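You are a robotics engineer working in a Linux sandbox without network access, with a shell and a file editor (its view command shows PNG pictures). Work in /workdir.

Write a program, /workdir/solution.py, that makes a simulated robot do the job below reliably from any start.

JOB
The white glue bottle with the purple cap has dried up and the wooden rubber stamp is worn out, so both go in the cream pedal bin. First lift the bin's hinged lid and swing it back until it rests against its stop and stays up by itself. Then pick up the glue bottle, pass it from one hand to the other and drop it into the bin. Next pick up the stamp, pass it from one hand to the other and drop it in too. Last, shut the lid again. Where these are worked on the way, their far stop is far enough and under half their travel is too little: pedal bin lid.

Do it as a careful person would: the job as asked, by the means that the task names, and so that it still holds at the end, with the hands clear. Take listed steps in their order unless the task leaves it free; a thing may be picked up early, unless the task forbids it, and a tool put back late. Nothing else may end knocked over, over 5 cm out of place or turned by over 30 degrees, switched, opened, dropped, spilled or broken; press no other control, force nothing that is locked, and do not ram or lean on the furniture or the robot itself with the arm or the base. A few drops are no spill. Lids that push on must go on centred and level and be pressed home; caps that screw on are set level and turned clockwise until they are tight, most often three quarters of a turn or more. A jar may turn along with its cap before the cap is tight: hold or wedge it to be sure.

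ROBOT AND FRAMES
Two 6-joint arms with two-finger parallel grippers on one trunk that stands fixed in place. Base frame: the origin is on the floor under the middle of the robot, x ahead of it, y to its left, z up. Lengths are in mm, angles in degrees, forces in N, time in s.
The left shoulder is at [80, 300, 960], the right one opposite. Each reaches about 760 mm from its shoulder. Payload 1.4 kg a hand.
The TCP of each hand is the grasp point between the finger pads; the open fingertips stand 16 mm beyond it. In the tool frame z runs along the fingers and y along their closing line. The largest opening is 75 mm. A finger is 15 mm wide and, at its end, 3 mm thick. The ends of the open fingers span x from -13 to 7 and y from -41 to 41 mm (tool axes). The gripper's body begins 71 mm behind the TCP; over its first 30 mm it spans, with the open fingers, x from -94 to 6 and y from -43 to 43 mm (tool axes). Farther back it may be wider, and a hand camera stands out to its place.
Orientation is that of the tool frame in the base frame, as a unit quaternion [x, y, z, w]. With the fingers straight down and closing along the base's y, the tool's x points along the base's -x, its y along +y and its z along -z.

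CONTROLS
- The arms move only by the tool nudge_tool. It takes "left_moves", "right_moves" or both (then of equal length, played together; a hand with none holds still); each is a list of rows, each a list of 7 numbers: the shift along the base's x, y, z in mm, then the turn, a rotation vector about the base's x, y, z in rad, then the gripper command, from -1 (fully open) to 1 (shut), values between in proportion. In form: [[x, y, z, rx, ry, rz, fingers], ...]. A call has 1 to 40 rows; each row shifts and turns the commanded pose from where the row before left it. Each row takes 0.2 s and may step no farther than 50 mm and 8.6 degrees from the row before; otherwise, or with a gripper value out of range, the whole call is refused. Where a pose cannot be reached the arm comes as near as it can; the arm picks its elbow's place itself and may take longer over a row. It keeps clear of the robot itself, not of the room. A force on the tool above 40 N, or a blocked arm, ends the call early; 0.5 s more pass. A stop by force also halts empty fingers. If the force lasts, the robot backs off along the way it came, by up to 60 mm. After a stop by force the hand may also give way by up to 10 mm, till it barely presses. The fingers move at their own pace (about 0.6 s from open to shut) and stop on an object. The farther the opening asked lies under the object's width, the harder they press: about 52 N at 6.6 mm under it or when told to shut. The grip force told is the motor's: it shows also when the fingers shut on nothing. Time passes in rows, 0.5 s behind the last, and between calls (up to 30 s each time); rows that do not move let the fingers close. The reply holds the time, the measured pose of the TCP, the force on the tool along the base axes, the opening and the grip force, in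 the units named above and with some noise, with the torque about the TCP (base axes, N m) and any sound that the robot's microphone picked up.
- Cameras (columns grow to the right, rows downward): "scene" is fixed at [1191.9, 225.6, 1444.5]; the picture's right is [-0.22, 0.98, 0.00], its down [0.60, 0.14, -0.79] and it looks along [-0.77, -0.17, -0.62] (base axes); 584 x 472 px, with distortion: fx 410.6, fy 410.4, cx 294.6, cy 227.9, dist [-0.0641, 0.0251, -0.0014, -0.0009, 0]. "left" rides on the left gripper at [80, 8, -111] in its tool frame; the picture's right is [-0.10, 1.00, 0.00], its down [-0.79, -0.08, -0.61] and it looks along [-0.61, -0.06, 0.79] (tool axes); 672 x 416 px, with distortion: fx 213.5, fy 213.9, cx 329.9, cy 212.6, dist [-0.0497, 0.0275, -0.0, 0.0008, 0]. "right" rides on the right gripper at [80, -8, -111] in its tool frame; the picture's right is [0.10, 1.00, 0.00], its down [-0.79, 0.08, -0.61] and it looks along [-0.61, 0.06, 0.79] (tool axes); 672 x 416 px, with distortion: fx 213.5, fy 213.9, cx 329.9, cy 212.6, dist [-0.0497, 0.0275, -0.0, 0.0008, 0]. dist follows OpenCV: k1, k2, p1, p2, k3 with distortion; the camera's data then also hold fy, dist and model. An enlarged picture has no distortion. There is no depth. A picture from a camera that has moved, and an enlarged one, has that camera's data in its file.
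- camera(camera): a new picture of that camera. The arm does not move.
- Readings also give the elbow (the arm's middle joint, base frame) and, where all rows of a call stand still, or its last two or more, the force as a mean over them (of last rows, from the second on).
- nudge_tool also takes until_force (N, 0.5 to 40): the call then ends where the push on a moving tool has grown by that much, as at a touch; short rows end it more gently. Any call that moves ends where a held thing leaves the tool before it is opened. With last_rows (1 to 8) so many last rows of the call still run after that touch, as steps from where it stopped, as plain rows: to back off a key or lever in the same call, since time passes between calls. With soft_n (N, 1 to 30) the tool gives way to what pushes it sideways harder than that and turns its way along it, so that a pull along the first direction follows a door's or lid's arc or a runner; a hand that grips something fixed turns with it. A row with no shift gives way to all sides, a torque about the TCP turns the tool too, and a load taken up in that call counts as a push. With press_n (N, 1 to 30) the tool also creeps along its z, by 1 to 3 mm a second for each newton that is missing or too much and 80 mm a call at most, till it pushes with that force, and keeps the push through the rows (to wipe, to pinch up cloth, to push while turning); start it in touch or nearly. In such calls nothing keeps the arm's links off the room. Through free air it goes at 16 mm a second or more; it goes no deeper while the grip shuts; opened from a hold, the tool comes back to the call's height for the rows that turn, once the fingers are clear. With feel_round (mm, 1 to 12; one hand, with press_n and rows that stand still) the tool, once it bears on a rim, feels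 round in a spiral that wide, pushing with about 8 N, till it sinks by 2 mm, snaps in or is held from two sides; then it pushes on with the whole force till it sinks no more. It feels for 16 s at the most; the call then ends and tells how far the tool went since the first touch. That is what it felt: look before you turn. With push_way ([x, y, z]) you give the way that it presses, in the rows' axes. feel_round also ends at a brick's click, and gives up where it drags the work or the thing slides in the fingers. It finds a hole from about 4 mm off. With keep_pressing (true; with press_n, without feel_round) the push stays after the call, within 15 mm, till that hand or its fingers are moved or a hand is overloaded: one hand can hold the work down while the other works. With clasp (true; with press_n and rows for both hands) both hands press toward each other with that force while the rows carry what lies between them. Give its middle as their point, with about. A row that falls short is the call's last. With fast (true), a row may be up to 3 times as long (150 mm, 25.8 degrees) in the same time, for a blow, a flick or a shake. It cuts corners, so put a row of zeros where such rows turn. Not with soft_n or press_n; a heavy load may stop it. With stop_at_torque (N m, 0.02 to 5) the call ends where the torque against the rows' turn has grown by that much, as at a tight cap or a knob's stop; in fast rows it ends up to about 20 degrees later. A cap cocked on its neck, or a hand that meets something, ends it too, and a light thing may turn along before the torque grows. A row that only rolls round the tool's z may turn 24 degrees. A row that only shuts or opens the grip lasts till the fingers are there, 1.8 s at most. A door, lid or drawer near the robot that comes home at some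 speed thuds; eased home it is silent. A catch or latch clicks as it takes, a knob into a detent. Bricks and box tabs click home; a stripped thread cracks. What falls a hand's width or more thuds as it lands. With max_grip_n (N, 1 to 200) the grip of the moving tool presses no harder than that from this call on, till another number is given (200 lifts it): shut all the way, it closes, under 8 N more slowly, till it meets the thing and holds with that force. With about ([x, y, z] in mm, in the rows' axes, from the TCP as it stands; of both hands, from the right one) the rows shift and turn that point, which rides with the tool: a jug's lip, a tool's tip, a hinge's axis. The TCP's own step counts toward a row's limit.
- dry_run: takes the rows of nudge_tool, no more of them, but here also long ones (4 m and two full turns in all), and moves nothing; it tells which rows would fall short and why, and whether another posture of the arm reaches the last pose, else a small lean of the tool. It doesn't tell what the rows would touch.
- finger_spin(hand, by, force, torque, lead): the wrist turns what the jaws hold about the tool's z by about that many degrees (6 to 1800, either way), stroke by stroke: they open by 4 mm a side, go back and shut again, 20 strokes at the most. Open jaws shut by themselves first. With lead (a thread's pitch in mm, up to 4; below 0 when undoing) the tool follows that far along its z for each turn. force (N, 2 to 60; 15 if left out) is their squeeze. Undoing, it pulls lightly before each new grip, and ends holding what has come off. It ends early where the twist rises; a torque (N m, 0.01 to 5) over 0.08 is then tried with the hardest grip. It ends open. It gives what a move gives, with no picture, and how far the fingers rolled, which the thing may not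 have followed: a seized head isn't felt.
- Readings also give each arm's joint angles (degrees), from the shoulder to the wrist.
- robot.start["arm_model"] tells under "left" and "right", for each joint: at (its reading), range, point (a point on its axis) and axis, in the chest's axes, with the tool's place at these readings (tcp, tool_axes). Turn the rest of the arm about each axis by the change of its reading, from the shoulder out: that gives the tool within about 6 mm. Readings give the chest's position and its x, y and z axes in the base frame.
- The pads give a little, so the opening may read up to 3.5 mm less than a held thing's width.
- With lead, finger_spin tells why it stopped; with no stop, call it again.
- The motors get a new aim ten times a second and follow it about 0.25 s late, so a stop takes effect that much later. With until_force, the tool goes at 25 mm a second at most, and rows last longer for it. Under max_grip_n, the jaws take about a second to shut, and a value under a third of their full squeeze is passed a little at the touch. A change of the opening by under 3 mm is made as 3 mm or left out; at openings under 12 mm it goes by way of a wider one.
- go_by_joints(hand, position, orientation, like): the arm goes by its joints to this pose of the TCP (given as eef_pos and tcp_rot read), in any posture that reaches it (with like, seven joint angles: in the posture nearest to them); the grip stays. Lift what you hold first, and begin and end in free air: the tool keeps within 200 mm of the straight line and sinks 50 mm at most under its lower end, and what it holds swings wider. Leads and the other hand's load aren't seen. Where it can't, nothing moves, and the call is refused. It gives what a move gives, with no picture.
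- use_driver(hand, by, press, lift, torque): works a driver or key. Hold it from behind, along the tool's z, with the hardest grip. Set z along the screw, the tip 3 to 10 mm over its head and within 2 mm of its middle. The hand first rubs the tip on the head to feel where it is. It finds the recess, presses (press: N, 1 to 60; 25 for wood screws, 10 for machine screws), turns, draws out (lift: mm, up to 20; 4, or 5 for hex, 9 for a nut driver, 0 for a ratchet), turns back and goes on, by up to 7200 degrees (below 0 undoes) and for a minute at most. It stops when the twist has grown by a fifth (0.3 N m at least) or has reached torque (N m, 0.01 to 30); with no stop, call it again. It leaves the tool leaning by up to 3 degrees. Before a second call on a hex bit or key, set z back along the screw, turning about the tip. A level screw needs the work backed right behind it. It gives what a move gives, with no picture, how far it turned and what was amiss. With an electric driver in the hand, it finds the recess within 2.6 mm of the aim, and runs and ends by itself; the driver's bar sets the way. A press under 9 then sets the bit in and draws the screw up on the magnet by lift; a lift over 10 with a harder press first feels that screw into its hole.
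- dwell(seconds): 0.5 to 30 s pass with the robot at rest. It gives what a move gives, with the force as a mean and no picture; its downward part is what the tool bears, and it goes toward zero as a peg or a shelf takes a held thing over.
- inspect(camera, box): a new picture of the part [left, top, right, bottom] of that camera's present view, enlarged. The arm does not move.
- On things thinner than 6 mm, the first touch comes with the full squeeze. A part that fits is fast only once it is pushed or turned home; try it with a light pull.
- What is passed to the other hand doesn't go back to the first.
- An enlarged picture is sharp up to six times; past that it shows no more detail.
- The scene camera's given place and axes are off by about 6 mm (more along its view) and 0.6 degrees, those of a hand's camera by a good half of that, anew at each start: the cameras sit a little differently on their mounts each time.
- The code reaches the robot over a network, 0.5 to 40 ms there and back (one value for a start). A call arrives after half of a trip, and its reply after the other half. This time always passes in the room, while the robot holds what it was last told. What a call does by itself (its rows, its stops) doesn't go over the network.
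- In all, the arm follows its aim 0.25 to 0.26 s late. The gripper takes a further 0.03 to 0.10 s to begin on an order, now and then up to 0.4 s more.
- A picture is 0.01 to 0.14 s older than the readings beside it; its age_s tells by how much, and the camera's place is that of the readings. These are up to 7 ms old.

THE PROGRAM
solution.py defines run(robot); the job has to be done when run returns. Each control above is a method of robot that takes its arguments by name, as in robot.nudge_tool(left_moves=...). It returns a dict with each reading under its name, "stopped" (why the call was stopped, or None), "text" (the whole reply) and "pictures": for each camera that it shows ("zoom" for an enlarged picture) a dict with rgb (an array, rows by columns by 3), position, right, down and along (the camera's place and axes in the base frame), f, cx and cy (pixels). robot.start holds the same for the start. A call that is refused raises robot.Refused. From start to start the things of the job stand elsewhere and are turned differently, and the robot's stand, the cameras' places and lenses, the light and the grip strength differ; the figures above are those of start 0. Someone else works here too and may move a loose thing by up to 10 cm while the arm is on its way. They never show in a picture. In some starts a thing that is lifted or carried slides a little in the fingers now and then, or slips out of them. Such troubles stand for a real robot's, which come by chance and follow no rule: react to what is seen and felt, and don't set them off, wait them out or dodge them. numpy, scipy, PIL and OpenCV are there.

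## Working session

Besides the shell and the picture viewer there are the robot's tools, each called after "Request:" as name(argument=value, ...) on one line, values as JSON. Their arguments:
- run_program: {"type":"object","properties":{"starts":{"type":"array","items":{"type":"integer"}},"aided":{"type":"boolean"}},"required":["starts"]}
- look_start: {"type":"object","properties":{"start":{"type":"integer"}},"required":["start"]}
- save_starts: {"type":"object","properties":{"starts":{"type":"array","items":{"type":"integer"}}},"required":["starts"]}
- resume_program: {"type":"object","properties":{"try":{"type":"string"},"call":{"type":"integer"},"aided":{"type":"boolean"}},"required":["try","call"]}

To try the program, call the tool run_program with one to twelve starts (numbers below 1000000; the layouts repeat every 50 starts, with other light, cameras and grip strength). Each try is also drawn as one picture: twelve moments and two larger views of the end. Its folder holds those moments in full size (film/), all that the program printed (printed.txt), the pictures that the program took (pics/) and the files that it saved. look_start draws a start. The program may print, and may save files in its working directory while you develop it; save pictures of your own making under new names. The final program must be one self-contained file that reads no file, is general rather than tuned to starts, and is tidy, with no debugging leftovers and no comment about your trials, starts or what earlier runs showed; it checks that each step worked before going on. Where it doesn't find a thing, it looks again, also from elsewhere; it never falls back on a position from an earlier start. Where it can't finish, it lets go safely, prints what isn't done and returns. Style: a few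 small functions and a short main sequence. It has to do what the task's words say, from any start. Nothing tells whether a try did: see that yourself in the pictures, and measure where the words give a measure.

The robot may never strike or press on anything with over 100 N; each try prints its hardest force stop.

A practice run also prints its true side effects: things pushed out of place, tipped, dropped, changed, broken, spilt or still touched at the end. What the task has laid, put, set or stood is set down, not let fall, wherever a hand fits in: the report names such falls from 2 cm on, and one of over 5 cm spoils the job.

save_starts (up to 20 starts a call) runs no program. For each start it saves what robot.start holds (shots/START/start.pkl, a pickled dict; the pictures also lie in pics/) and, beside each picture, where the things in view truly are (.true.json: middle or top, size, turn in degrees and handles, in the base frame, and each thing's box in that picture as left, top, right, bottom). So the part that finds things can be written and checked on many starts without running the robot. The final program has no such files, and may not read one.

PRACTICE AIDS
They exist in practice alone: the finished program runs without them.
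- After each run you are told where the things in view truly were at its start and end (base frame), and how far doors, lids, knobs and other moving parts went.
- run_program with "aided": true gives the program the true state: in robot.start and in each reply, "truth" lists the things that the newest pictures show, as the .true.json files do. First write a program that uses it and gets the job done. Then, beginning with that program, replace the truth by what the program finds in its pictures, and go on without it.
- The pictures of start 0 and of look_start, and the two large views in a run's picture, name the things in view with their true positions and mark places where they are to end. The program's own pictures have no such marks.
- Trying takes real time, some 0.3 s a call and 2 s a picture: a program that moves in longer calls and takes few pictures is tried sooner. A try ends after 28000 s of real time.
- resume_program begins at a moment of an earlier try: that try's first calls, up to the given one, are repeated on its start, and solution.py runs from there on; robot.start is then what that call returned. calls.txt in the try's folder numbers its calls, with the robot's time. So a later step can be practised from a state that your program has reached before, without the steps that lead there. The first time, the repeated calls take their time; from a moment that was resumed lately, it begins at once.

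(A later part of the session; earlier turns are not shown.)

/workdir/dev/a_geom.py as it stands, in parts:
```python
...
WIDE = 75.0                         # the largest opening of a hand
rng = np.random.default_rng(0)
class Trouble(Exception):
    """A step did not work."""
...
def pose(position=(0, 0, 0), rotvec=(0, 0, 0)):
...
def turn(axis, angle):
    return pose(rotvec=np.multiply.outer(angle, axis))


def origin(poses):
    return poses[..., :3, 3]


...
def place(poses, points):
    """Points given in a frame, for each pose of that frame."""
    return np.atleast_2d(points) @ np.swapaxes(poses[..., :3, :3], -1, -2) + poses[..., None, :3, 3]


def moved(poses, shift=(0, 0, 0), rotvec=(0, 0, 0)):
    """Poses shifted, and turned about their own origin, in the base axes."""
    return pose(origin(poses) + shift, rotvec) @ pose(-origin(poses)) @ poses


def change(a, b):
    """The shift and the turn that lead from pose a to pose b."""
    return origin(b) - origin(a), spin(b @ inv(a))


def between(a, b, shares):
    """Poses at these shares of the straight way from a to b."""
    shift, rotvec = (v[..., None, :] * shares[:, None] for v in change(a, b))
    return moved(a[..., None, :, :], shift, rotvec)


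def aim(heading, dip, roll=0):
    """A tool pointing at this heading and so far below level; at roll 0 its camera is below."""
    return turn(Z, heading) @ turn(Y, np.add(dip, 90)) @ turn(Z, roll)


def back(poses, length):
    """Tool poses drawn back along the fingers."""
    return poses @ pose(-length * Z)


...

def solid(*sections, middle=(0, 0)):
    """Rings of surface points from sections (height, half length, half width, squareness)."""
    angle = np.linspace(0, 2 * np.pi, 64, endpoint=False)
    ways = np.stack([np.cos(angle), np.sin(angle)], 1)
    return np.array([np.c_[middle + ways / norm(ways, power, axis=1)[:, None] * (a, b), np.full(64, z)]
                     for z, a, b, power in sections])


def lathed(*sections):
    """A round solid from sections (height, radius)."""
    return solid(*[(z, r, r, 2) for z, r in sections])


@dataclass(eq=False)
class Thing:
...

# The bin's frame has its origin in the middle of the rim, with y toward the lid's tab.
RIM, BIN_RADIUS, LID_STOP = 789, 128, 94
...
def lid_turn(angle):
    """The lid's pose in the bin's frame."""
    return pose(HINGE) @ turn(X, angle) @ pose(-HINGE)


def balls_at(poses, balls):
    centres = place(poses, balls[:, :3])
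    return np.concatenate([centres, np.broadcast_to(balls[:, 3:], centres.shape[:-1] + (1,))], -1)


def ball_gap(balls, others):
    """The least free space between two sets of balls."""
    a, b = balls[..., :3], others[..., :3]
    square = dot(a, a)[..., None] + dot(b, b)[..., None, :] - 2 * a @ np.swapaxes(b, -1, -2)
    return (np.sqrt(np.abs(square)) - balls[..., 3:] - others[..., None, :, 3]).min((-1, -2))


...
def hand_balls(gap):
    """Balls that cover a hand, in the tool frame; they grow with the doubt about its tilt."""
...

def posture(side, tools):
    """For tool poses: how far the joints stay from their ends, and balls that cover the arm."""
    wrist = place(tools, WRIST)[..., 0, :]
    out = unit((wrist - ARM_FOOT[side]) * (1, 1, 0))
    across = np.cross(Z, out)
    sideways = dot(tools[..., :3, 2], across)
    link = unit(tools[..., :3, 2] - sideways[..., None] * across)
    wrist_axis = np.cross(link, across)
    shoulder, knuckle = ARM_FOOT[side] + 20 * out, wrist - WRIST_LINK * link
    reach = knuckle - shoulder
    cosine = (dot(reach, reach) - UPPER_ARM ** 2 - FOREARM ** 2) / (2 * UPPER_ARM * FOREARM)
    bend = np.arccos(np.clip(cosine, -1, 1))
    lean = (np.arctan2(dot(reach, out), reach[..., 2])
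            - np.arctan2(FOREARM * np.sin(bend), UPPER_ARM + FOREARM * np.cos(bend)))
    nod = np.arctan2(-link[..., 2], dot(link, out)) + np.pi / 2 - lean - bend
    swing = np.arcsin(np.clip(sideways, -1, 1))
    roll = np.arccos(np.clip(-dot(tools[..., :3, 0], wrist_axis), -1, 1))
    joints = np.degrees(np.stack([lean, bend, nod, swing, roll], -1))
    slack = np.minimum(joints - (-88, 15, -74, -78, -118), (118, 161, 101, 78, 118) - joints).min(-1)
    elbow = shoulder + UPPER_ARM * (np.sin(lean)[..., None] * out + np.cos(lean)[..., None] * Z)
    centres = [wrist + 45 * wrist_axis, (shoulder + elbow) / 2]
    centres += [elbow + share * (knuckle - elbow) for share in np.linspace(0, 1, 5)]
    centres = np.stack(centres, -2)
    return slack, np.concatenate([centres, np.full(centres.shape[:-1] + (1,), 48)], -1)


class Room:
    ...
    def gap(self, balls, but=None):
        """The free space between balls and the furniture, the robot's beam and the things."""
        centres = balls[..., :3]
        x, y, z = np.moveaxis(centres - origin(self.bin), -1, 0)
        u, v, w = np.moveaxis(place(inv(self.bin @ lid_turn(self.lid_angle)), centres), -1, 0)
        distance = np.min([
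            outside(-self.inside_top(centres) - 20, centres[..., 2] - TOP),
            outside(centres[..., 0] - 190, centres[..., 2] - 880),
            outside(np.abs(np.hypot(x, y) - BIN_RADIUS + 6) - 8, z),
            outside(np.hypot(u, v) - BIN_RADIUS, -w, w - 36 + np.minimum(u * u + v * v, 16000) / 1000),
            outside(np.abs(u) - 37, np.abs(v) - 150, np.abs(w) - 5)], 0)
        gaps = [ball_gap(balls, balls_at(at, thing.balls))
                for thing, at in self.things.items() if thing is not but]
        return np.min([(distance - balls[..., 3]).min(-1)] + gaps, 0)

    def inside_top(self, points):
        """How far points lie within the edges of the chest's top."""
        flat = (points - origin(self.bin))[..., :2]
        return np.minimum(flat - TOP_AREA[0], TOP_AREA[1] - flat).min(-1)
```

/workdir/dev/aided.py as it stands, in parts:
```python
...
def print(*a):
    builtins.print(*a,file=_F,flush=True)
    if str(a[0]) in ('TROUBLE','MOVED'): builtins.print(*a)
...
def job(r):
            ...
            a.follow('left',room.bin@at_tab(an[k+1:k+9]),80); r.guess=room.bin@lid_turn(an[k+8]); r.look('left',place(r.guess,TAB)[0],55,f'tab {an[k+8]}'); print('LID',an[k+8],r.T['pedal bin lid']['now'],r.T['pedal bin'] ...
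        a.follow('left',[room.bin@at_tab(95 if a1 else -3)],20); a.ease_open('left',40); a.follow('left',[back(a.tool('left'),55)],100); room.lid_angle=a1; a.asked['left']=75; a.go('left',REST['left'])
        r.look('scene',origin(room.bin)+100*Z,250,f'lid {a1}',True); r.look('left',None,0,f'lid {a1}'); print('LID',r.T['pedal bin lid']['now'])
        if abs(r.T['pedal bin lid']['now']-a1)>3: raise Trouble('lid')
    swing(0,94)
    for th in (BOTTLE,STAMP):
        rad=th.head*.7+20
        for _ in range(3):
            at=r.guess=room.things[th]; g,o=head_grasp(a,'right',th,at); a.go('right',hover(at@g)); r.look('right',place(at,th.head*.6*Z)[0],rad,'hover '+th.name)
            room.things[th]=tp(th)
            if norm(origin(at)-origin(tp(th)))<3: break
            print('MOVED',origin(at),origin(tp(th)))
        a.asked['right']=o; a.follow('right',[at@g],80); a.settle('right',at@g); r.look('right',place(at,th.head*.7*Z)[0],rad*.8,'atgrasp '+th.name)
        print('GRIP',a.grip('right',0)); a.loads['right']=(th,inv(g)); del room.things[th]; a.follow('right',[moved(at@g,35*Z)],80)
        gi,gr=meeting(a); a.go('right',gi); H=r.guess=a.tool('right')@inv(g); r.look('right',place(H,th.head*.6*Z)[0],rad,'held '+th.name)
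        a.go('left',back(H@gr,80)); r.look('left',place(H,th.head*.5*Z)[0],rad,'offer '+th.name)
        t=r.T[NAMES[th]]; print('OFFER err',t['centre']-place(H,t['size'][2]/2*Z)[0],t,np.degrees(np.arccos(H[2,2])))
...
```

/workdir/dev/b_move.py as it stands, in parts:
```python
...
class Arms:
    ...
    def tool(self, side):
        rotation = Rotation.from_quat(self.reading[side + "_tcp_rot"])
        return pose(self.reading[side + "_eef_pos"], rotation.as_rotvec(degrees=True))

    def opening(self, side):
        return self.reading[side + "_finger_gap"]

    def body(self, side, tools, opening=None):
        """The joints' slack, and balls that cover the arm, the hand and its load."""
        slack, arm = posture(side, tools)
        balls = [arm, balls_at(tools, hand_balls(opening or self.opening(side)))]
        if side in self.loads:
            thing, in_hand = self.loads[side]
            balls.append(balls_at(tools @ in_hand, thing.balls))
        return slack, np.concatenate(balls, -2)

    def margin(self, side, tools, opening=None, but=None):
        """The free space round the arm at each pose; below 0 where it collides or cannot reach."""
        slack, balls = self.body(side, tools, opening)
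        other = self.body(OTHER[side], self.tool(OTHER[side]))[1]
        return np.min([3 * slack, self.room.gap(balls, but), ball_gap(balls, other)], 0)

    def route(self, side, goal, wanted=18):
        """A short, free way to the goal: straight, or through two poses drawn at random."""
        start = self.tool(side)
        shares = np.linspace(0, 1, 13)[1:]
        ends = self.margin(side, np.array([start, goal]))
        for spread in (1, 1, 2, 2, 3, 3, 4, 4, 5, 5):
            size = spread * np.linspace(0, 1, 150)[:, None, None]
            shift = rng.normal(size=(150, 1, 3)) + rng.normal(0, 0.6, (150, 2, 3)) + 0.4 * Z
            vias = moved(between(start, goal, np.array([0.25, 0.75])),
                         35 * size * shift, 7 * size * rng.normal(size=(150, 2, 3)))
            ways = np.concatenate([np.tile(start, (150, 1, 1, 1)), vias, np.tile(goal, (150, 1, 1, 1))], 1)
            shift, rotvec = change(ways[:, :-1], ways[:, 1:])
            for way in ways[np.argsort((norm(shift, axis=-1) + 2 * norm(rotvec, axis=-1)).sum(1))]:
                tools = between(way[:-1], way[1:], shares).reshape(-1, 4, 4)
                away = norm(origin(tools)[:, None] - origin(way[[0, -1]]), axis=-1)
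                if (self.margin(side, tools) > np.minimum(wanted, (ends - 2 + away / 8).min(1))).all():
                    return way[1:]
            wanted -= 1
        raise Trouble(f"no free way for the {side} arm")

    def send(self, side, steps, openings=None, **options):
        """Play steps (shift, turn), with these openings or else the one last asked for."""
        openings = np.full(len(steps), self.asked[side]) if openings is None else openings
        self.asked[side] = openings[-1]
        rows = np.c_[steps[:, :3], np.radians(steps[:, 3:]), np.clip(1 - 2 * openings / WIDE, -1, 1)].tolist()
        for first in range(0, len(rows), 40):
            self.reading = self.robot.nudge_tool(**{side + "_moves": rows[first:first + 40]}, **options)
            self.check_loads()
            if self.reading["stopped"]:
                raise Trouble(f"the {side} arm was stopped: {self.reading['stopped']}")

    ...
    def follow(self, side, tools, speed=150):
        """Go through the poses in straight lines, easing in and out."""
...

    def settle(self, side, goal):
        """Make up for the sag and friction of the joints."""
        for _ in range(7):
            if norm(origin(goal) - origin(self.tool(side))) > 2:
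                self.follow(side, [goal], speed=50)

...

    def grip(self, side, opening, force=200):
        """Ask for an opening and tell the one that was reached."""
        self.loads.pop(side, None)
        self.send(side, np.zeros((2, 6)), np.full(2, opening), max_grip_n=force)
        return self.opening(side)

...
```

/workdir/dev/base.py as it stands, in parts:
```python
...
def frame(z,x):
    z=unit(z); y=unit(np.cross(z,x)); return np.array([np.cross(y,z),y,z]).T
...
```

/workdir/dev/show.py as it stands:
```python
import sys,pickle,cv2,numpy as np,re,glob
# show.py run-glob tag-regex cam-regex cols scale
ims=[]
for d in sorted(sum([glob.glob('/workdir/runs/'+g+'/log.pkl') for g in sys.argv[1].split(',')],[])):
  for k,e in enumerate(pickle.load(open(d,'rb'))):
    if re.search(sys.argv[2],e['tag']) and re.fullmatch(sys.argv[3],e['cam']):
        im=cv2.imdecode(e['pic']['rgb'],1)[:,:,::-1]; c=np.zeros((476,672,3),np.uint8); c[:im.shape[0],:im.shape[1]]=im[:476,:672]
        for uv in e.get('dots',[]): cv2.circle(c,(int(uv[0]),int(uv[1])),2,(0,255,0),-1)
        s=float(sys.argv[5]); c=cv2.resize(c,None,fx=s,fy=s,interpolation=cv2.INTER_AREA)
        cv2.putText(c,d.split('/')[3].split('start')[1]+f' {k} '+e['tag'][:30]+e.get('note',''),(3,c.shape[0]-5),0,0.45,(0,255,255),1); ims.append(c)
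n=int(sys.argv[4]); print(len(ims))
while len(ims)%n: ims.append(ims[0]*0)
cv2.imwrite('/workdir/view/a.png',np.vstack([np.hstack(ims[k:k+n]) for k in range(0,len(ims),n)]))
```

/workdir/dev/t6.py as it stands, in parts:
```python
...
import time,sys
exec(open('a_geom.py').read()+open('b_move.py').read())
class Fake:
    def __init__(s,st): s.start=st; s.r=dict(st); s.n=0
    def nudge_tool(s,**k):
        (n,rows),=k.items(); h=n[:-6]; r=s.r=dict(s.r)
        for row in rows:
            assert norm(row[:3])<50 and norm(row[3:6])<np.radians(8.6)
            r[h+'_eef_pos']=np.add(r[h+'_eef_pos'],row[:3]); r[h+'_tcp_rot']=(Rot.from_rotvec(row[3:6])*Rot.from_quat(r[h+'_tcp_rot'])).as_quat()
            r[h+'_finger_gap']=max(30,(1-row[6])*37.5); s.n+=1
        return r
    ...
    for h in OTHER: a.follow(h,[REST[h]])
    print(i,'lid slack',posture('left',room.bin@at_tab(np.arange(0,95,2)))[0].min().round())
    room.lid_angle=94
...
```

```bash
cd /workdir/dev && python3 show.py '007_start4,007_start6,007_start7' '^dropped' 'left' 3 0.62; grep -h -B1 -A1 thud ../runs/007_start4/dbg.txt | cut -c1-150; python3 - <<'E'
import pickle
L=pickle.load(open('/workdir/runs/007_start4/log.pkl','rb'))
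for e in L:
    if e['tag']=='dropped stamp': print(e['now'])
E
```

```text
6
    left 9 t 79.3 [500.7, 203.2, 746.2] F [0.6, 1.0, -0.4] gap 41.3 74.6 51.9  
    left 2 t 80.5 [500.8, 203.5, 746.3] F [-1.8, 0.3, 0.7] gap 75.0 74.6 0.1  ['heard: thud']
    left 7 t 82.5 [495.9, 205.1, 830.7] F [-0.7, 1.0, -1.7] gap 75.0 74.6 0.2  
--
    left 8 t 126.8 [476.2, 205.4, 742.9] F [-1.0, -0.3, 1.9] gap 29.2 75.0 47.9  
    left 2 t 128.1 [476.7, 205.0, 742.8] F [0.9, 0.0, 1.5] gap 75.0 75.0 0.0  ['heard: thud']
    left 7 t 130.1 [466.2, 207.3, 827.4] F [-1.1, 0.0, -2.4] gap 75.0 75.0 0.0  
--
LID 4.0 4.0 [495.0, 175.0, 612.0]
    left 13 t 159.3 [478.0, 317.0, 795.5] F [-5.0, 2.5, 9.5] gap 12.6 75.0 13.2  ['heard: thud']
    left 8 t 161.4 [479.5, 316.0, 784.4] F [-0.4, 2.4, 5.5] gap 41.1 75.0 2.2  
{'stopped': None, 'text': "time: 128.1\nleft_eef_pos: [476.7, 205.0, 742.8]\nleft_tcp_rot: [0.494, 0.867, -0.024, 0.064]\nleft_ft_force: [0.9, 0.0, 1.5]\nleft_mean force: [0.6, -0.36, 1.34]\nleft_moment: [-0.01, 0.04, 0.01]\nleft_finger_gap: 75.0\nleft_grip_force: 0.0\nleft_joint angles: [15.2, 50.2, 0.0, 87.8, 35.6, 85.6, -43.9]\nleft_elbow: [275.2, 242.2, 1128.9]\nright_eef_pos: [382.4, -331.7, 1046.9]\nright_tcp_rot: [-0.003, 0.939, 0.005, 0.343]\nright_ft_force: [2.5, -1.5, 0.8]\nright_mean force: [1.81, -0.98, 1.38]\nright_moment: [0.05, -0.01, 0.0]\nright_finger_gap: 75.0\nright_grip_force: 0.1\nright_joint angles: [-7.6, -14.1, 0.0, 108.0, 46.3, 84.5, -6.0]\nright_elbow: [15.9, -293.9, 1216.1]\nleft joints allow a turn about the tool's z of: [70.0, -170.0]\nchest position: [-0.1, 0.1, 959.8]\nchest axes: [[1.0, 0.0, 0.0], [0.0, 1.0, 0.0], [0.0, 0.0, 1.0]]\nheard: thud", 'time': 128.1, 'left_eef_pos': [476.7, 205.0, 742.8], 'left_tcp_rot': [0.494, 0.867, -0.024, 0.064], 'left_ft_force':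 [0.9, 0.0, 1.5], 'left_mean force': [0.6, -0.36, 1.34], 'left_moment': [-0.01, 0.04, 0.01], 'left_finger_gap': 75.0, 'left_grip_force': 0.0, 'left_joint angles': [15.2, 50.2, 0.0, 87.8, 35.6, 85.6, -43.9], 'left_elbow': [275.2, 242.2, 1128.9], 'right_eef_pos': [382.4, -331.7, 1046.9], 'right_tcp_rot': [-0.003, 0.939, 0.005, 0.343], 'right_ft_force': [2.5, -1.5, 0.8], 'right_mean force': [1.81, -0.98, 1.38], 'right_moment': [0.05, -0.01, 0.0], 'right_finger_gap': 75.0, 'right_grip_force': 0.1, 'right_joint angles': [-7.6, -14.1, 0.0, 108.0, 46.3, 84.5, -6.0], 'right_elbow': [15.9, -293.9, 1216.1], "left joints allow a turn about the tool's z of": [70.0, -170.0], 'chest position': [-0.1, 0.1, 959.8], 'chest axes': [[1.0, 0.0, 0.0], [0.0, 1.0, 0.0], [0.0, 0.0, 1.0]], 'heard': 'thud', 'truth': [{'name': 'pedal bin lid', 'centre': [492.0, 22.0, 914.0], 'handles': [[492.0, 25.0, 1050.0]], 'moves': 'turns', 'axis': [1.0, 0.02, 0.0], 'pivot': [491.0, 45.0, 789.0], 'now': 94.0, 'shut_open': [0.0, 94.0]}, {'name': 'glue bottle', 'centre': [452.0, 182.0, 485.0], 'size': [66.0, 42.0, 175.0], 'yaw': 169.0, 'tilt': 90, 'foot_top_z': [462.0, 507.0]}, {'name': 'bin', 'top': [488.0, 170.0, 464.0], 'size': [176.0, 176.0], 'yaw': -179.0}, {'name': 'rubber stamp', 'centre': [547.0, 161.0, 486.0], 'size': [62.0, 32.0, 78.0], 'yaw': 51.0, 'tilt': 109, 'foot_top_z': [445.0, 528.0]}, {'name': 'pedal bin', 'centre': [488.0, 170.0, 612.0], 'size': [250.0, 250.0, 345.0], 'yaw': -179.0, 'tilt': 0, 'foot_top_z': [440.0, 785.0]}, {'name': 'pedal', 'centre': [485.0, 320.0, 479.0], 'handles': [[485.0, 323.0, 484.0]], 'moves': 'turns', 'axis': [-1.0, -0.02, 0.0], 'pivot': [491.0, 75.0, 476.0], 'now': -0.0, 'shut_open': [0.0, 6.0]}, {'name': 'glue jar lid', 'centre': [620.0, -260.0, 767.0], 'size': [60.0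, 60.0, 11.0], 'yaw': -90.0, 'tilt': 0, 'foot_top_z': [761.0, 772.0]}, {'name': 'glue jar', 'centre': [620.0, -260.0, 742.0], 'size': [56.0, 56.0, 55.0], 'yaw': -90.0, 'tilt': 0, 'foot_top_z': [715.0, 770.0]}, {'name': 'plastic stool', 'centre': [520.0, 195.0, 220.0], 'size': [342.0, 342.0, 441.0], 'yaw': -90.0, 'tilt': 0, 'foot_top_z': [-1.0, 440.0]}]}
```

View /workdir/view/a.png

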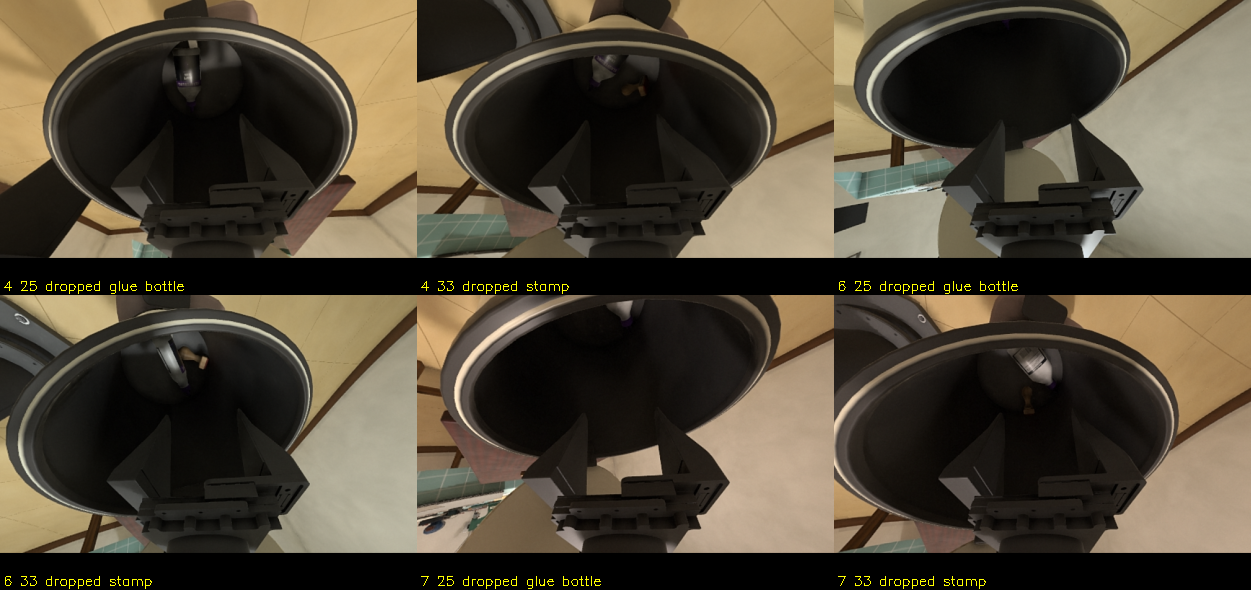

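```bash
cd /workdir/runs && grep thud 007_*/dbg.txt | cut -c1-140; grep -c thud 006_*/printed.txt; grep -h -E "left 2 .*gap 7[45]" -A1 007_*/dbg.txt | cut -c1-130 | grep -v thud | grep -A1 "left 2"
```

```text
007_start1/dbg.txt:    left 2 t 82.2 [550.5, 303.2, 744.2] F [2.8, -0.6, -0.5] gap 74.5 75.1 0.0  ['heard: thud']
007_start1/dbg.txt:    left 2 t 126.1 [530.3, 309.5, 740.5] F [-0.2, -0.9, 1.0] gap 74.9 75.1 0.0  ['heard: thud']
007_start13/dbg.txt:    left 2 t 79.3 [558.2, 196.0, 790.1] F [-0.5, 0.2, -0.1] gap 74.5 74.7 0.2  ['heard: thud']
007_start13/dbg.txt:    left 2 t 124.6 [536.5, 208.0, 737.8] F [0.1, -0.9, 0.7] gap 74.7 74.9 0.0  ['heard: thud']
007_start16/dbg.txt:    left 2 t 81.4 [500.7, 255.4, 742.1] F [-2.6, 1.0, 0.0] gap 74.9 74.5 0.0  ['heard: thud']
007_start16/dbg.txt:    left 2 t 127.5 [483.8, 260.0, 737.8] F [0.0, 0.2, 1.2] gap 74.9 74.9 0.0  ['heard: thud, thud']
007_start19/dbg.txt:    left 2 t 79.7 [528.6, 178.8, 785.4] F [-0.1, -1.2, -0.6] gap 74.9 74.9 0.1  ['heard: thud']
007_start4/dbg.txt:    left 2 t 80.5 [500.8, 203.5, 746.3] F [-1.8, 0.3, 0.7] gap 75.0 74.6 0.1  ['heard: thud']
007_start4/dbg.txt:    left 2 t 128.1 [476.7, 205.0, 742.8] F [0.9, 0.0, 1.5] gap 75.0 75.0 0.0  ['heard: thud']
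007_start4/dbg.txt:    left 13 t 159.3 [478.0, 317.0, 795.5] F [-5.0, 2.5, 9.5] gap 12.6 75.0 13.2  ['heard: thud']
007_start6/dbg.txt:    left 2 t 81.7 [593.5, 203.2, 807.4] F [-2.5, -0.1, -0.6] gap 74.7 75.1 0.1  ['heard: thud']
007_start6/dbg.txt:    left 2 t 130.0 [597.4, 209.9, 756.2] F [-3.2, 0.4, 1.3] gap 75.1 74.7 0.0  ['heard: thud']
007_start7/dbg.txt:    left 2 t 79.1 [523.6, 227.1, 787.5] F [-1.2, -0.2, -0.6] gap 75.0 74.5 0.1  ['heard: thud']
007_start7/dbg.txt:    left 2 t 128.1 [531.9, 259.9, 739.2] F [0.3, 0.2, 1.8] gap 75.0 75.0 0.1  ['heard: thud']
007_start8/dbg.txt:    left 2 t 86.2 [556.4, 297.9, 790.1] F [-0.2, -0.6, 0.5] gap 75.0 74.7 0.1  ['heard: thud']
006_start0/printed.txt:2
006_start10/printed.txt:3
006_start2/printed.txt:3
006_start3/printed.txt:3
    left 2 t 127.4 [533.8, 208.6, 737.5] F [-2.5, 0.6, 0.4] gap 74.9 74.5 0.0  
    left 7 t 129.4 [526.2, 209.7, 822.9] F [0.2, 0.1, -1.7] gap 74.9 74.5 0.2  
```

```bash
cd /workdir/dev && mkdir -p old && cp a_geom.py b_move.py c_fit.py aided.py old/ && python3 - <<'E'
s=open('a_geom.py').read()
a=s.index('def solid('); b=s.index('def lathed(')
s=s[:a]+'''CIRCLE = turn(Z, np.arange(64) * 360 / 64)[:, :2, 0]


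def solid(*sections):
    """Rings of surface points from sections (height, half length, half width, squareness)."""
    return np.array([np.c_[CIRCLE / norm(CIRCLE, power, axis=1)[:, None] * (a, b), np.full(64, z)]
                     for z, a, b, power in sections])


'''+s[b:]
s=s.replace('''@dataclass(eq=False)''','''def placed(at, parts):
    """Parts (colour, solid) in the frame in which they have this pose."""
    return [(colour, place(at, rings)) for colour, rings in parts]


@dataclass(eq=False)''')
a=s.index("# The bin's frame"); b=s.index('def balls_at(')
s=s[:a]+'''# The bin's frame has its origin in the middle of the rim and y toward the lid's tab.
# The lid's frame has its origin on the hinge.
RIM, BIN_RADIUS, LID_STOP = 789, 125, 94
BIN_PARTS = [("cream", lathed((-320, 121.5), (-8, 122))), ("dark", lathed((-8, 125), (-3, 125)))]
LID_PARTS = [("dark", solid((0, 35.5, 14, 5), (4, 35.5, 14, 5)) + 257 * Y),
             ("cream", lathed((1, 125), (9, 125), (20, 114), (29, 88), (34, 45)) + 125 * Y)]
TOP = 715                                           # height of the chest's top
TOP_AREA = np.array([(-160, -785), (265, -165)])    # two of its corners, from the bin


def lid_pose(angle):
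    """The lid's pose in the bin's frame."""
    return pose(-BIN_RADIUS * Y) @ turn(X, angle)


def bin_parts(angle):
    return BIN_PARTS + placed(lid_pose(angle), LID_PARTS)


'''+s[b:]
s=s.replace("place(inv(self.bin @ lid_turn(self.lid_angle)), centres), -1, 0)","place(inv(self.bin @ lid_pose(self.lid_angle)), centres) - BIN_RADIUS * Y, -1, 0)")
s=s.replace("- BIN_RADIUS + 6) - 8, z)","- BIN_RADIUS + 8) - 10, z)")
s=s.replace('''def aim(heading''','''def levelled(guess, seen):
    """The guess, slid and turned on its level toward the pose that was seen."""
    shift, rotvec = change(guess, seen)
    return moved(guess, shift * (1, 1, 0), rotvec * Z)


def aim(heading''')
s=s.replace('''def between(a, b''','''def span(a, b):
    """How far apart two poses are; a degree counts as 2 mm."""
    shift, rotvec = change(a, b)
    return norm(shift, axis=-1) + 2 * norm(rotvec, axis=-1)


def between(a, b''')
open('a_geom.py','w').write(s)

s=open('b_move.py').read()
a=s.index('    def route('); b=s.index('    def send(')
s=s[:a]+'''    def route(self, side, goal):
        """A short, free way to the goal: straight, or through two of many poses drawn at random."""
        start = self.tool(side)
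        ends = np.array([start, goal])
        at_ends = self.margin(side, ends)

        def free(a, b):
            tools = between(a, b, np.linspace(0, 1, 24))
            away = norm(origin(tools)[..., None, :] - origin(ends), axis=-1)
            return (self.margin(side, tools) > np.minimum(wanted, (at_ends - 3 + away / 8).min(-1))).all(-1)

        for wanted in (25, 22, 18, 14, 10):
            if free(start, goal):
                return [goal]
            noise = rng.normal(size=(2, 700, 3)) * rng.uniform(0.2, 1, (700, 1))
            vias = moved(between(start, goal, rng.uniform(size=700)), 170 * noise[0], 30 * noise[1])
            vias = np.concatenate([ends, vias[self.margin(side, vias) > wanted]])
            firsts, lasts = vias[free(start, vias)], vias[free(vias, goal)]
            lengths = span(start, firsts)[:, None] + span(firsts[:, None], lasts) + span(lasts, goal)
            ranks = np.unique(np.geomspace(1, lengths.size, 500).astype(int)) - 1
            for first, last in zip(*np.divmod(np.argsort(lengths, axis=None)[ranks], len(lasts))):
                if free(firsts[first], lasts[last]):
                    return [firsts[first], lasts[last], goal]
        raise Trouble(f"no free way for the {side} arm")

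'''+s[b:]
a=s.index('    def settle('); b=s.index('    def grip(')
s=s[:a]+'''    def settle(self, side, goal, within):
        """Make up for the sag and friction of the joints."""
        for _ in range(7):
            miss = norm(origin(goal) - origin(self.tool(side)))
            if miss < within:
                return
            self.follow(side, [goal], speed=50)
        if miss > 20:
            raise Trouble(f"the {side} hand stays {miss:.0f} mm from its goal")

    def go(self, side, goal):
        self.follow(side, self.route(side, goal))
        self.settle(side, goal, 12)

'''+s[b:]
a=s.index('REST = ')
s=s[:a]+'''REST = {"left": pose((330, 380, 1010)) @ aim(-10, 40), "right": pose((380, -330, 1050)) @ aim(0, 42)}
LOOKOUTS = [pose((380, -330, 1000)) @ aim(0, 85), pose((340, -130, 1000)) @ aim(-15, 85),
            pose((420, -480, 980)) @ aim(40, 80), pose((500, -250, 1000)) @ aim(0, 80)]


def choose(rate, bounds, what):
    """Search within the bounds for the choice that has free space and costs least.

    rate takes arrays of the bounded numbers and returns margins, costs and the choices.
    """
    low, high = np.transpose(bounds)
    tries = rng.uniform(low, high, (1000 * len(low), len(low)))
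    for spread in np.geomspace(0.12, 0.01, 10):
        margins, costs, choices = rate(*tries.T)
        order = np.argsort(costs - 3 * np.minimum(margins, 25) - 10 * np.minimum(margins, 3))
        noise = rng.normal(size=(16, 50, len(low))) * np.linspace(0, 1.5 * spread, 16)[:, None, None]
        tries = np.clip(tries[order[:50]] + noise * (high - low), low, high).reshape(-1, len(low))
    if margins[order[0]] < 0:
        raise Trouble(f"no room to {what}")
    return choices[order[0]]


def hover(grasps):
    """The pose from which a hand comes down to a grasp on the chest."""
    return moved(back(grasps, 45), 30 * Z)


def head_grasp(arms, side, thing):
    """A grasp across the thing's round head, in the thing's frame."""
    at = arms.room.things[thing]

    def rate(heading, dip, short):
        grasps = pose(thing.head * Z) @ aim(heading, dip) @ pose(np.outer(-short, Z))
        tools = at @ grasps
        steep = np.degrees(np.arcsin(np.clip(-tools[:, 2, 2], -1, 1)))
        margins = [arms.margin(side, t, thing.head_width + 30, thing) for t in (tools, hover(tools))]
        costs = (0.6 * np.abs(steep - 70) + 60 * np.abs(tools[:, 2, 1]) + 3.5 * short
                 + 0.1 * span(arms.tool(side), hover(tools)))
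        return np.min(margins + [3 * (steep - 35)], 0), costs, grasps
    return choose(rate, [(-200, 200), (0, 165), (0, 9)], f"grasp the {thing.name}")


def meeting(arms):
    """Where the right hand offers its load, and the left hand's grasp in the thing's frame.

    The thing is offered as upright as can be and low over the chest, where a fall does no harm.
    """
    room, (thing, in_hand) = arms.room, arms.loads["right"]

    def rate(x, y, height, lean_x, lean_y, yaw, end, dip):
        middle, lean = np.c_[x, y, TOP + height], np.outer(lean_x, X) + np.outer(lean_y, Y)
        held = pose(middle, lean) @ turn(Z, yaw) @ pose(-thing.head / 2 * Z)
        grasps = pose(thing.foot * Z) @ aim(180 * end.round(), dip)
        giver, taker = held @ inv(in_hand), held @ grasps
        stages = [("right", giver), ("right", back(giver, 70)), ("left", taker), ("left", back(taker, 80))]
        slacks, bodies = zip(*[posture(side, tools, WIDE) for side, tools in stages])
        right, right_away, left, left_away = bodies
        margins = [room.gap(balls) - 12 for balls in (*bodies, balls_at(held, thing.balls))]
        margins += [2 * np.min(slacks, 0) - 12, 1.5 * ball_gap(right, left),
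                    ball_gap(right, left_away), ball_gap(right_away, left)]
        costs = 0.25 * norm(lean, axis=1) + 0.25 * height - 0.4 * np.minimum(room.inside_top(middle), 130)
        return np.min(margins, 0), costs, np.stack([giver, grasps], 1)
    bounds = [(330, 650), (-250, 100), (70, 260), (-110, 110), (-110, 110), (-200, 200), (0, 1), (-180, 0)]
    return choose(rate, bounds, f"pass the {thing.name}")


def over_bin(arms):
    """A pose of the left hand that holds its load inside the bin's mouth."""
    thing, in_hand = arms.loads["left"]

    def rate(x, y, z, heading, dip, roll):
        turns = aim(heading, dip, roll)
        middle = place(turns @ in_hand, thing.head / 2 * Z)[:, 0]
        tools = moved(turns, origin(arms.room.bin) + np.c_[x, y, z] - middle)
        margins = np.min([arms.margin("left", moved(tools, up * Z), WIDE) for up in (0, 45, 90, 135)], 0)
        return margins - 5, 0.3 * z + 0.1 * span(arms.tool("left"), tools), tools
    bounds = [(-20, 20), (-10, 30), (-60, 40), (-70, 40), (20, 90), (-90, 90)]
    return choose(rate, bounds, f"hold the {thing.name} in the bin")


def on_chest(arms, side):
    """A pose of the hand in which its load rests on a free spot of the chest."""
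    room, (thing, in_hand) = arms.room, arms.loads[side]

    def rate(x, y, yaw, rest):
        at = pose(np.c_[x, y, np.full(len(x), TOP + 2)]) @ turn(Z, yaw) @ thing.rests[rest.astype(int)]
        tools = at @ inv(in_hand)
        slack, balls = posture(side, tools, WIDE)
        margins = [3 * slack, room.gap(balls) + 5, room.inside_top(origin(at)) - 60,
                   arms.margin(side, moved(tools, 40 * Z))]
        return np.min(margins, 0), 0.1 * span(arms.tool(side), tools), tools
    return choose(rate, [(330, 700), (-500, 100), (-200, 200), (0, 2.99)], f"set the {thing.name} down")


def at_tab(angle):
    """The left hand's pose, in the bin's frame, with the lid's tab between its fingers."""
    return lid_pose(angle) @ pose((-18, 269, 2)) @ aim(-31, np.interp(angle, (0, 25), (17, 0)), -90)


'''
s=s.replace('''        slack, arm = posture(side, tools)
        balls = [arm, balls_at(tools, hand_balls(opening or self.opening(side)))]
        if side in self.loads:
            thing, in_hand = self.loads[side]
            balls.append(balls_at(tools @ in_hand, thing.balls))
        return slack, np.concatenate(balls, -2)
''','''        slack, balls = posture(side, tools, opening or self.opening(side))
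        if side in self.loads:
            thing, in_hand = self.loads[side]
            balls = np.concatenate([balls, balls_at(tools @ in_hand, thing.balls)], -2)
        return slack, balls
''')
open('b_move.py','w').write(s)
s=open('a_geom.py').read()
s=s.replace('''def posture(side, tools):
    """For tool poses: how far the joints stay from their ends, and balls that cover the arm."""''','''def posture(side, tools, gap):
    """For tool poses: how far the joints stay from their ends, and balls that cover arm and hand."""''')
s=s.replace('''    return slack, np.concatenate([centres, np.full(centres.shape[:-1] + (1,), 48)], -1)''','''    arm = np.concatenate([centres, np.full(centres.shape[:-1] + (1,), 48)], -1)
    return slack, np.concatenate([arm, balls_at(tools, hand_balls(gap))], -2)''')
open('a_geom.py','w').write(s)

s=open('t6.py').read()
s=s.replace("(n,rows),=k.items()","n,rows=list(k.items())[0]").replace("s.r=dict(st);","s.r=dict(st,stopped=None);").replace("head_grasp(a,'right',th,at)","head_grasp(a,'right',th),th.head_width+30").replace("95,2)))[0]","95,2)),20)[0]").replace("100*Z","135*Z")
s=s.replace("print(i,'lid slack'","print(i,end=' ');(i,'lid slack'")
open('t6.py','w').write(s)
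E
export OMP_NUM_THREADS=1 OPENBLAS_NUM_THREADS=1; python3 t6.py 0 1 2 3 4 5 6 7 8 9 > /tmp/a.txt & python3 t6.py 10 11 12 13 14 15 16 17 18 19 > /tmp/b.txt; wait; cat /tmp/a.txt /tmp/b.txt | tr -d '.' | tr -s ' '
```

```text
0 pick [ 4 70] 920 meet [568 -66 766] in [140] tilt 440 [68 59] [-25 25] -00 gap 310 drop [ -8 25 -20] [-36 63] rows 12 34 7
 pick [ 1 70] 290 meet [ 606 -180 823] in [169] tilt 490 [63 61] [-50 9] -170 gap 160 drop [ 20 19 -38] [-43 71] rows 17 34 13
1 pick [ 5 55] 250 meet [514 -62 787] in [133] tilt 490 [56 71] [-31 15] -110 gap 380 drop [-14 20 -9] [-42 57] rows 15 34 7
 pick [ 2 70] 430 meet [ 550 -218 810] in [162] tilt 470 [42 37] [-62 16] -150 gap 160 drop [ 19 10 -42] [-68 76] rows 10 33 12
2 pick [ 3 55] 250 meet [ 569 -187 797] in [144] tilt 200 [45 48] [-42 12] -40 gap 180 drop [-27 4 -16] [-42 61] rows 7 26 6
 pick [ 1 70] 430 meet [ 520 -157 831] in [87] tilt 480 [57 36] [-39 8] -170 gap 180 drop [ 4 27 -39] [-32 73] rows 10 29 11
3 pick [-2 68] 240 meet [ 536 -191 764] in [154] tilt 320 [43 62] [-56 26] -00 gap 240 drop [ -9 23 -21] [-65 64] rows 11 31 7
 pick [-2 68] 250 meet [ 530 -236 879] in [148] tilt 250 [51 50] [-54 1] -160 gap 150 drop [-15 8 -44] [-53 79] rows 9 28 13
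4 pick [ 3 70] 600 meet [475 -90 815] in [138] tilt 370 [63 66] [-16 14] -00 gap 240 drop [-22 11 -20] [-20 64] rows 11 28 9
 pick [-1 70] 270 meet [ 478 -236 874] in [149] tilt 280 [48 63] [-43 3] -170 gap 200 drop [-24 6 -47] [-46 80] rows 12 28 16
5 pick [ 2 70] 610 meet [ 462 -149 765] in [139] tilt 360 [77 40] [-39 28] -00 gap 130 drop [-18 15 -19] [-44 64] rows 10 27 7
 pick [-2 70] 430 meet [ 430 -180 792] in [104] tilt 560 [91 53] [-43 27] -200 gap 210 drop [ -2 25 -48] [-64 81] rows 14 29 13
6 pick [ 4 69] 520 meet [ 573 -218 835] in [131] tilt 150 [46 53] [-39 -2] -20 gap 140 drop [-25 8 -19] [-36 63] rows 9 35 7
 pick [-1 70] 430 meet [ 580 -217 830] in [145] tilt 390 [70 31] [-49 7] -140 gap 140 drop [ 13 30 -41] [-30 72] rows 13 34 14
7 pick [ 2 70] 1170 meet [ 525 -172 765] in [138] tilt 360 [56 42] [-51 25] -20 gap 130 drop [ -9 24 -19] [-57 63] rows 8 33 6
 pick [-0 70] 430 meet [ 506 -156 785] in [132] tilt 480 [79 40] [-47 29] -140 gap 140 drop [-17 9 -45] [-68 79] rows 10 26 12
8 pick [ 4 70] 1070 meet [526 -37 779] in [138] tilt 390 [61 69] [-36 19] -10 gap 200 drop [ -7 23 -19] [-45 63] rows 15 31 7
 pick [ 3 70] 430 meet [ 565 -168 779] in [181] tilt 530 [77 57] [-65 30] -150 gap 190 drop [ 18 16 -44] [-60 77] rows 17 37 13
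9 pick [ 6 56] 250 meet [ 532 -131 808] in [158] tilt 540 [54 57] [-13 18] -30 gap 180 drop [-14 21 -16] [-24 61] rows 13 36 7
 pick [ 3 70] 430 meet [ 516 -227 787] in [134] tilt 490 [61 34] [-61 27] -150 gap 140 drop [ 14 15 -44] [-66 78] rows 10 39 12
10 pick [ 3 70] 390 meet [ 509 -158 769] in [169] tilt 420 [71 68] [-48 28] -00 gap 190 drop [ 6 26 -18] [-46 61] rows 17 32 7
 pick [14 70] 250 meet [ 460 -118 787] in [129] tilt 630 [92 47] [-42 27] -180 gap 170 drop [ 16 15 -43] [-55 77] rows 19 35 13
11 pick [ 6 66] 470 meet [ 528 -204 772] in [136] tilt 420 [48 36] [-45 20] -40 gap 200 drop [ -4 25 -16] [-58 61] rows 10 31 7
 pick [-0 70] 430 meet [ 544 -206 790] in [163] tilt 620 [76 45] [-31 17] -160 gap 180 drop [ 17 15 -42] [-54 76] rows 15 30 13
12 pick [ 4 70] 1010 meet [452 -69 771] in [130] tilt 540 [80 43] [-15 28] -40 gap 380 drop [ -5 25 -13] [-27 59] rows 11 30 6
 pick [-1 70] 430 meet [ 442 -173 827] in [110] tilt 560 [89 53] [-37 18] -130 gap 130 drop [ 12 18 -44] [-58 78] rows 18 39 11
13 pick [ 4 70] 890 meet [ 510 -141 765] in [130] tilt 360 [71 38] [-42 24] -10 gap 150 drop [-20 12 -18] [-41 63] rows 10 26 7
 pick [-0 70] 430 meet [ 515 -222 895] in [133] tilt 290 [46 56] [-48 2] -170 gap 190 drop [-17 12 -45] [-70 79] rows 9 28 13
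14 pick [ 2 70] 770 meet [456 -79 764] in [134] tilt 350 [65 59] [-30 25] -00 gap 280 drop [-20 11 -19] [-38 64] rows 8 30 7
 pick [ 2 70] 430 meet [ 449 -119 778] in [129] tilt 550 [90 33] [-38 35] -150 gap 140 drop [-18 13 -46] [-66 80] rows 11 30 14
15 pick [ 3 70] 870 meet [ 574 -205 801] in [187] tilt 250 [32 61] [-51 11] -40 gap 300 drop [ -2 27 -16] [-50 60] rows 12 31 8
 pick [ 1 70] 430 meet [ 524 -108 790] in [144] tilt 570 [90 53] [-33 21] -140 gap 150 drop [ 16 10 -41] [-58 76] rows 16 27 14
16 pick [ 6 70] 560 meet [ 443 -180 768] in [121] tilt 400 [74 40] [-59 31] -70 gap 230 drop [ -7 25 -15] [-61 60] rows 14 31 8
 pick [ 3 70] 380 meet [ 464 -226 777] in [139] tilt 520 [84 54] [-62 34] -170 gap 200 drop [ 6 15 -43] [-63 78] rows 12 29 13
17 pick [66 48] 250 meet [ 542 -121 769] in [136] tilt 500 [55 57] [-17 23] -130 gap 170 drop [-24 3 -6] [-16 56] rows 15 29 7
 pick [-1 70] 430 meet [ 551 -133 777] in [126] tilt 520 [78 46] [-39 30] -130 gap 190 drop [ 11 25 -38] [-25 71] rows 10 28 13
18 pick [ 2 70] 870 meet [ 449 -113 766] in [131] tilt 390 [75 49] [-27 27] -20 gap 200 drop [-23 12 -18] [-44 62] rows 8 28 7
 pick [ 1 70] 430 meet [ 463 -223 779] in [136] tilt 460 [72 39] [-72 35] -110 gap 120 drop [ -6 25 -48] [-70 81] rows 9 40 12
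19 pick [104 59] 250 meet [ 554 -199 774] in [139] tilt 600 [74 58] [-44 13] -30 gap 150 drop [ 9 27 -15] [-45 59] rows 20 34 7
 pick [ 1 70] 430 meet [ 445 -173 803] in [70] tilt 500 [78 39] [-46 24] -200 gap 180 drop [-14 9 -44] [-57 79] rows 10 28 13
```

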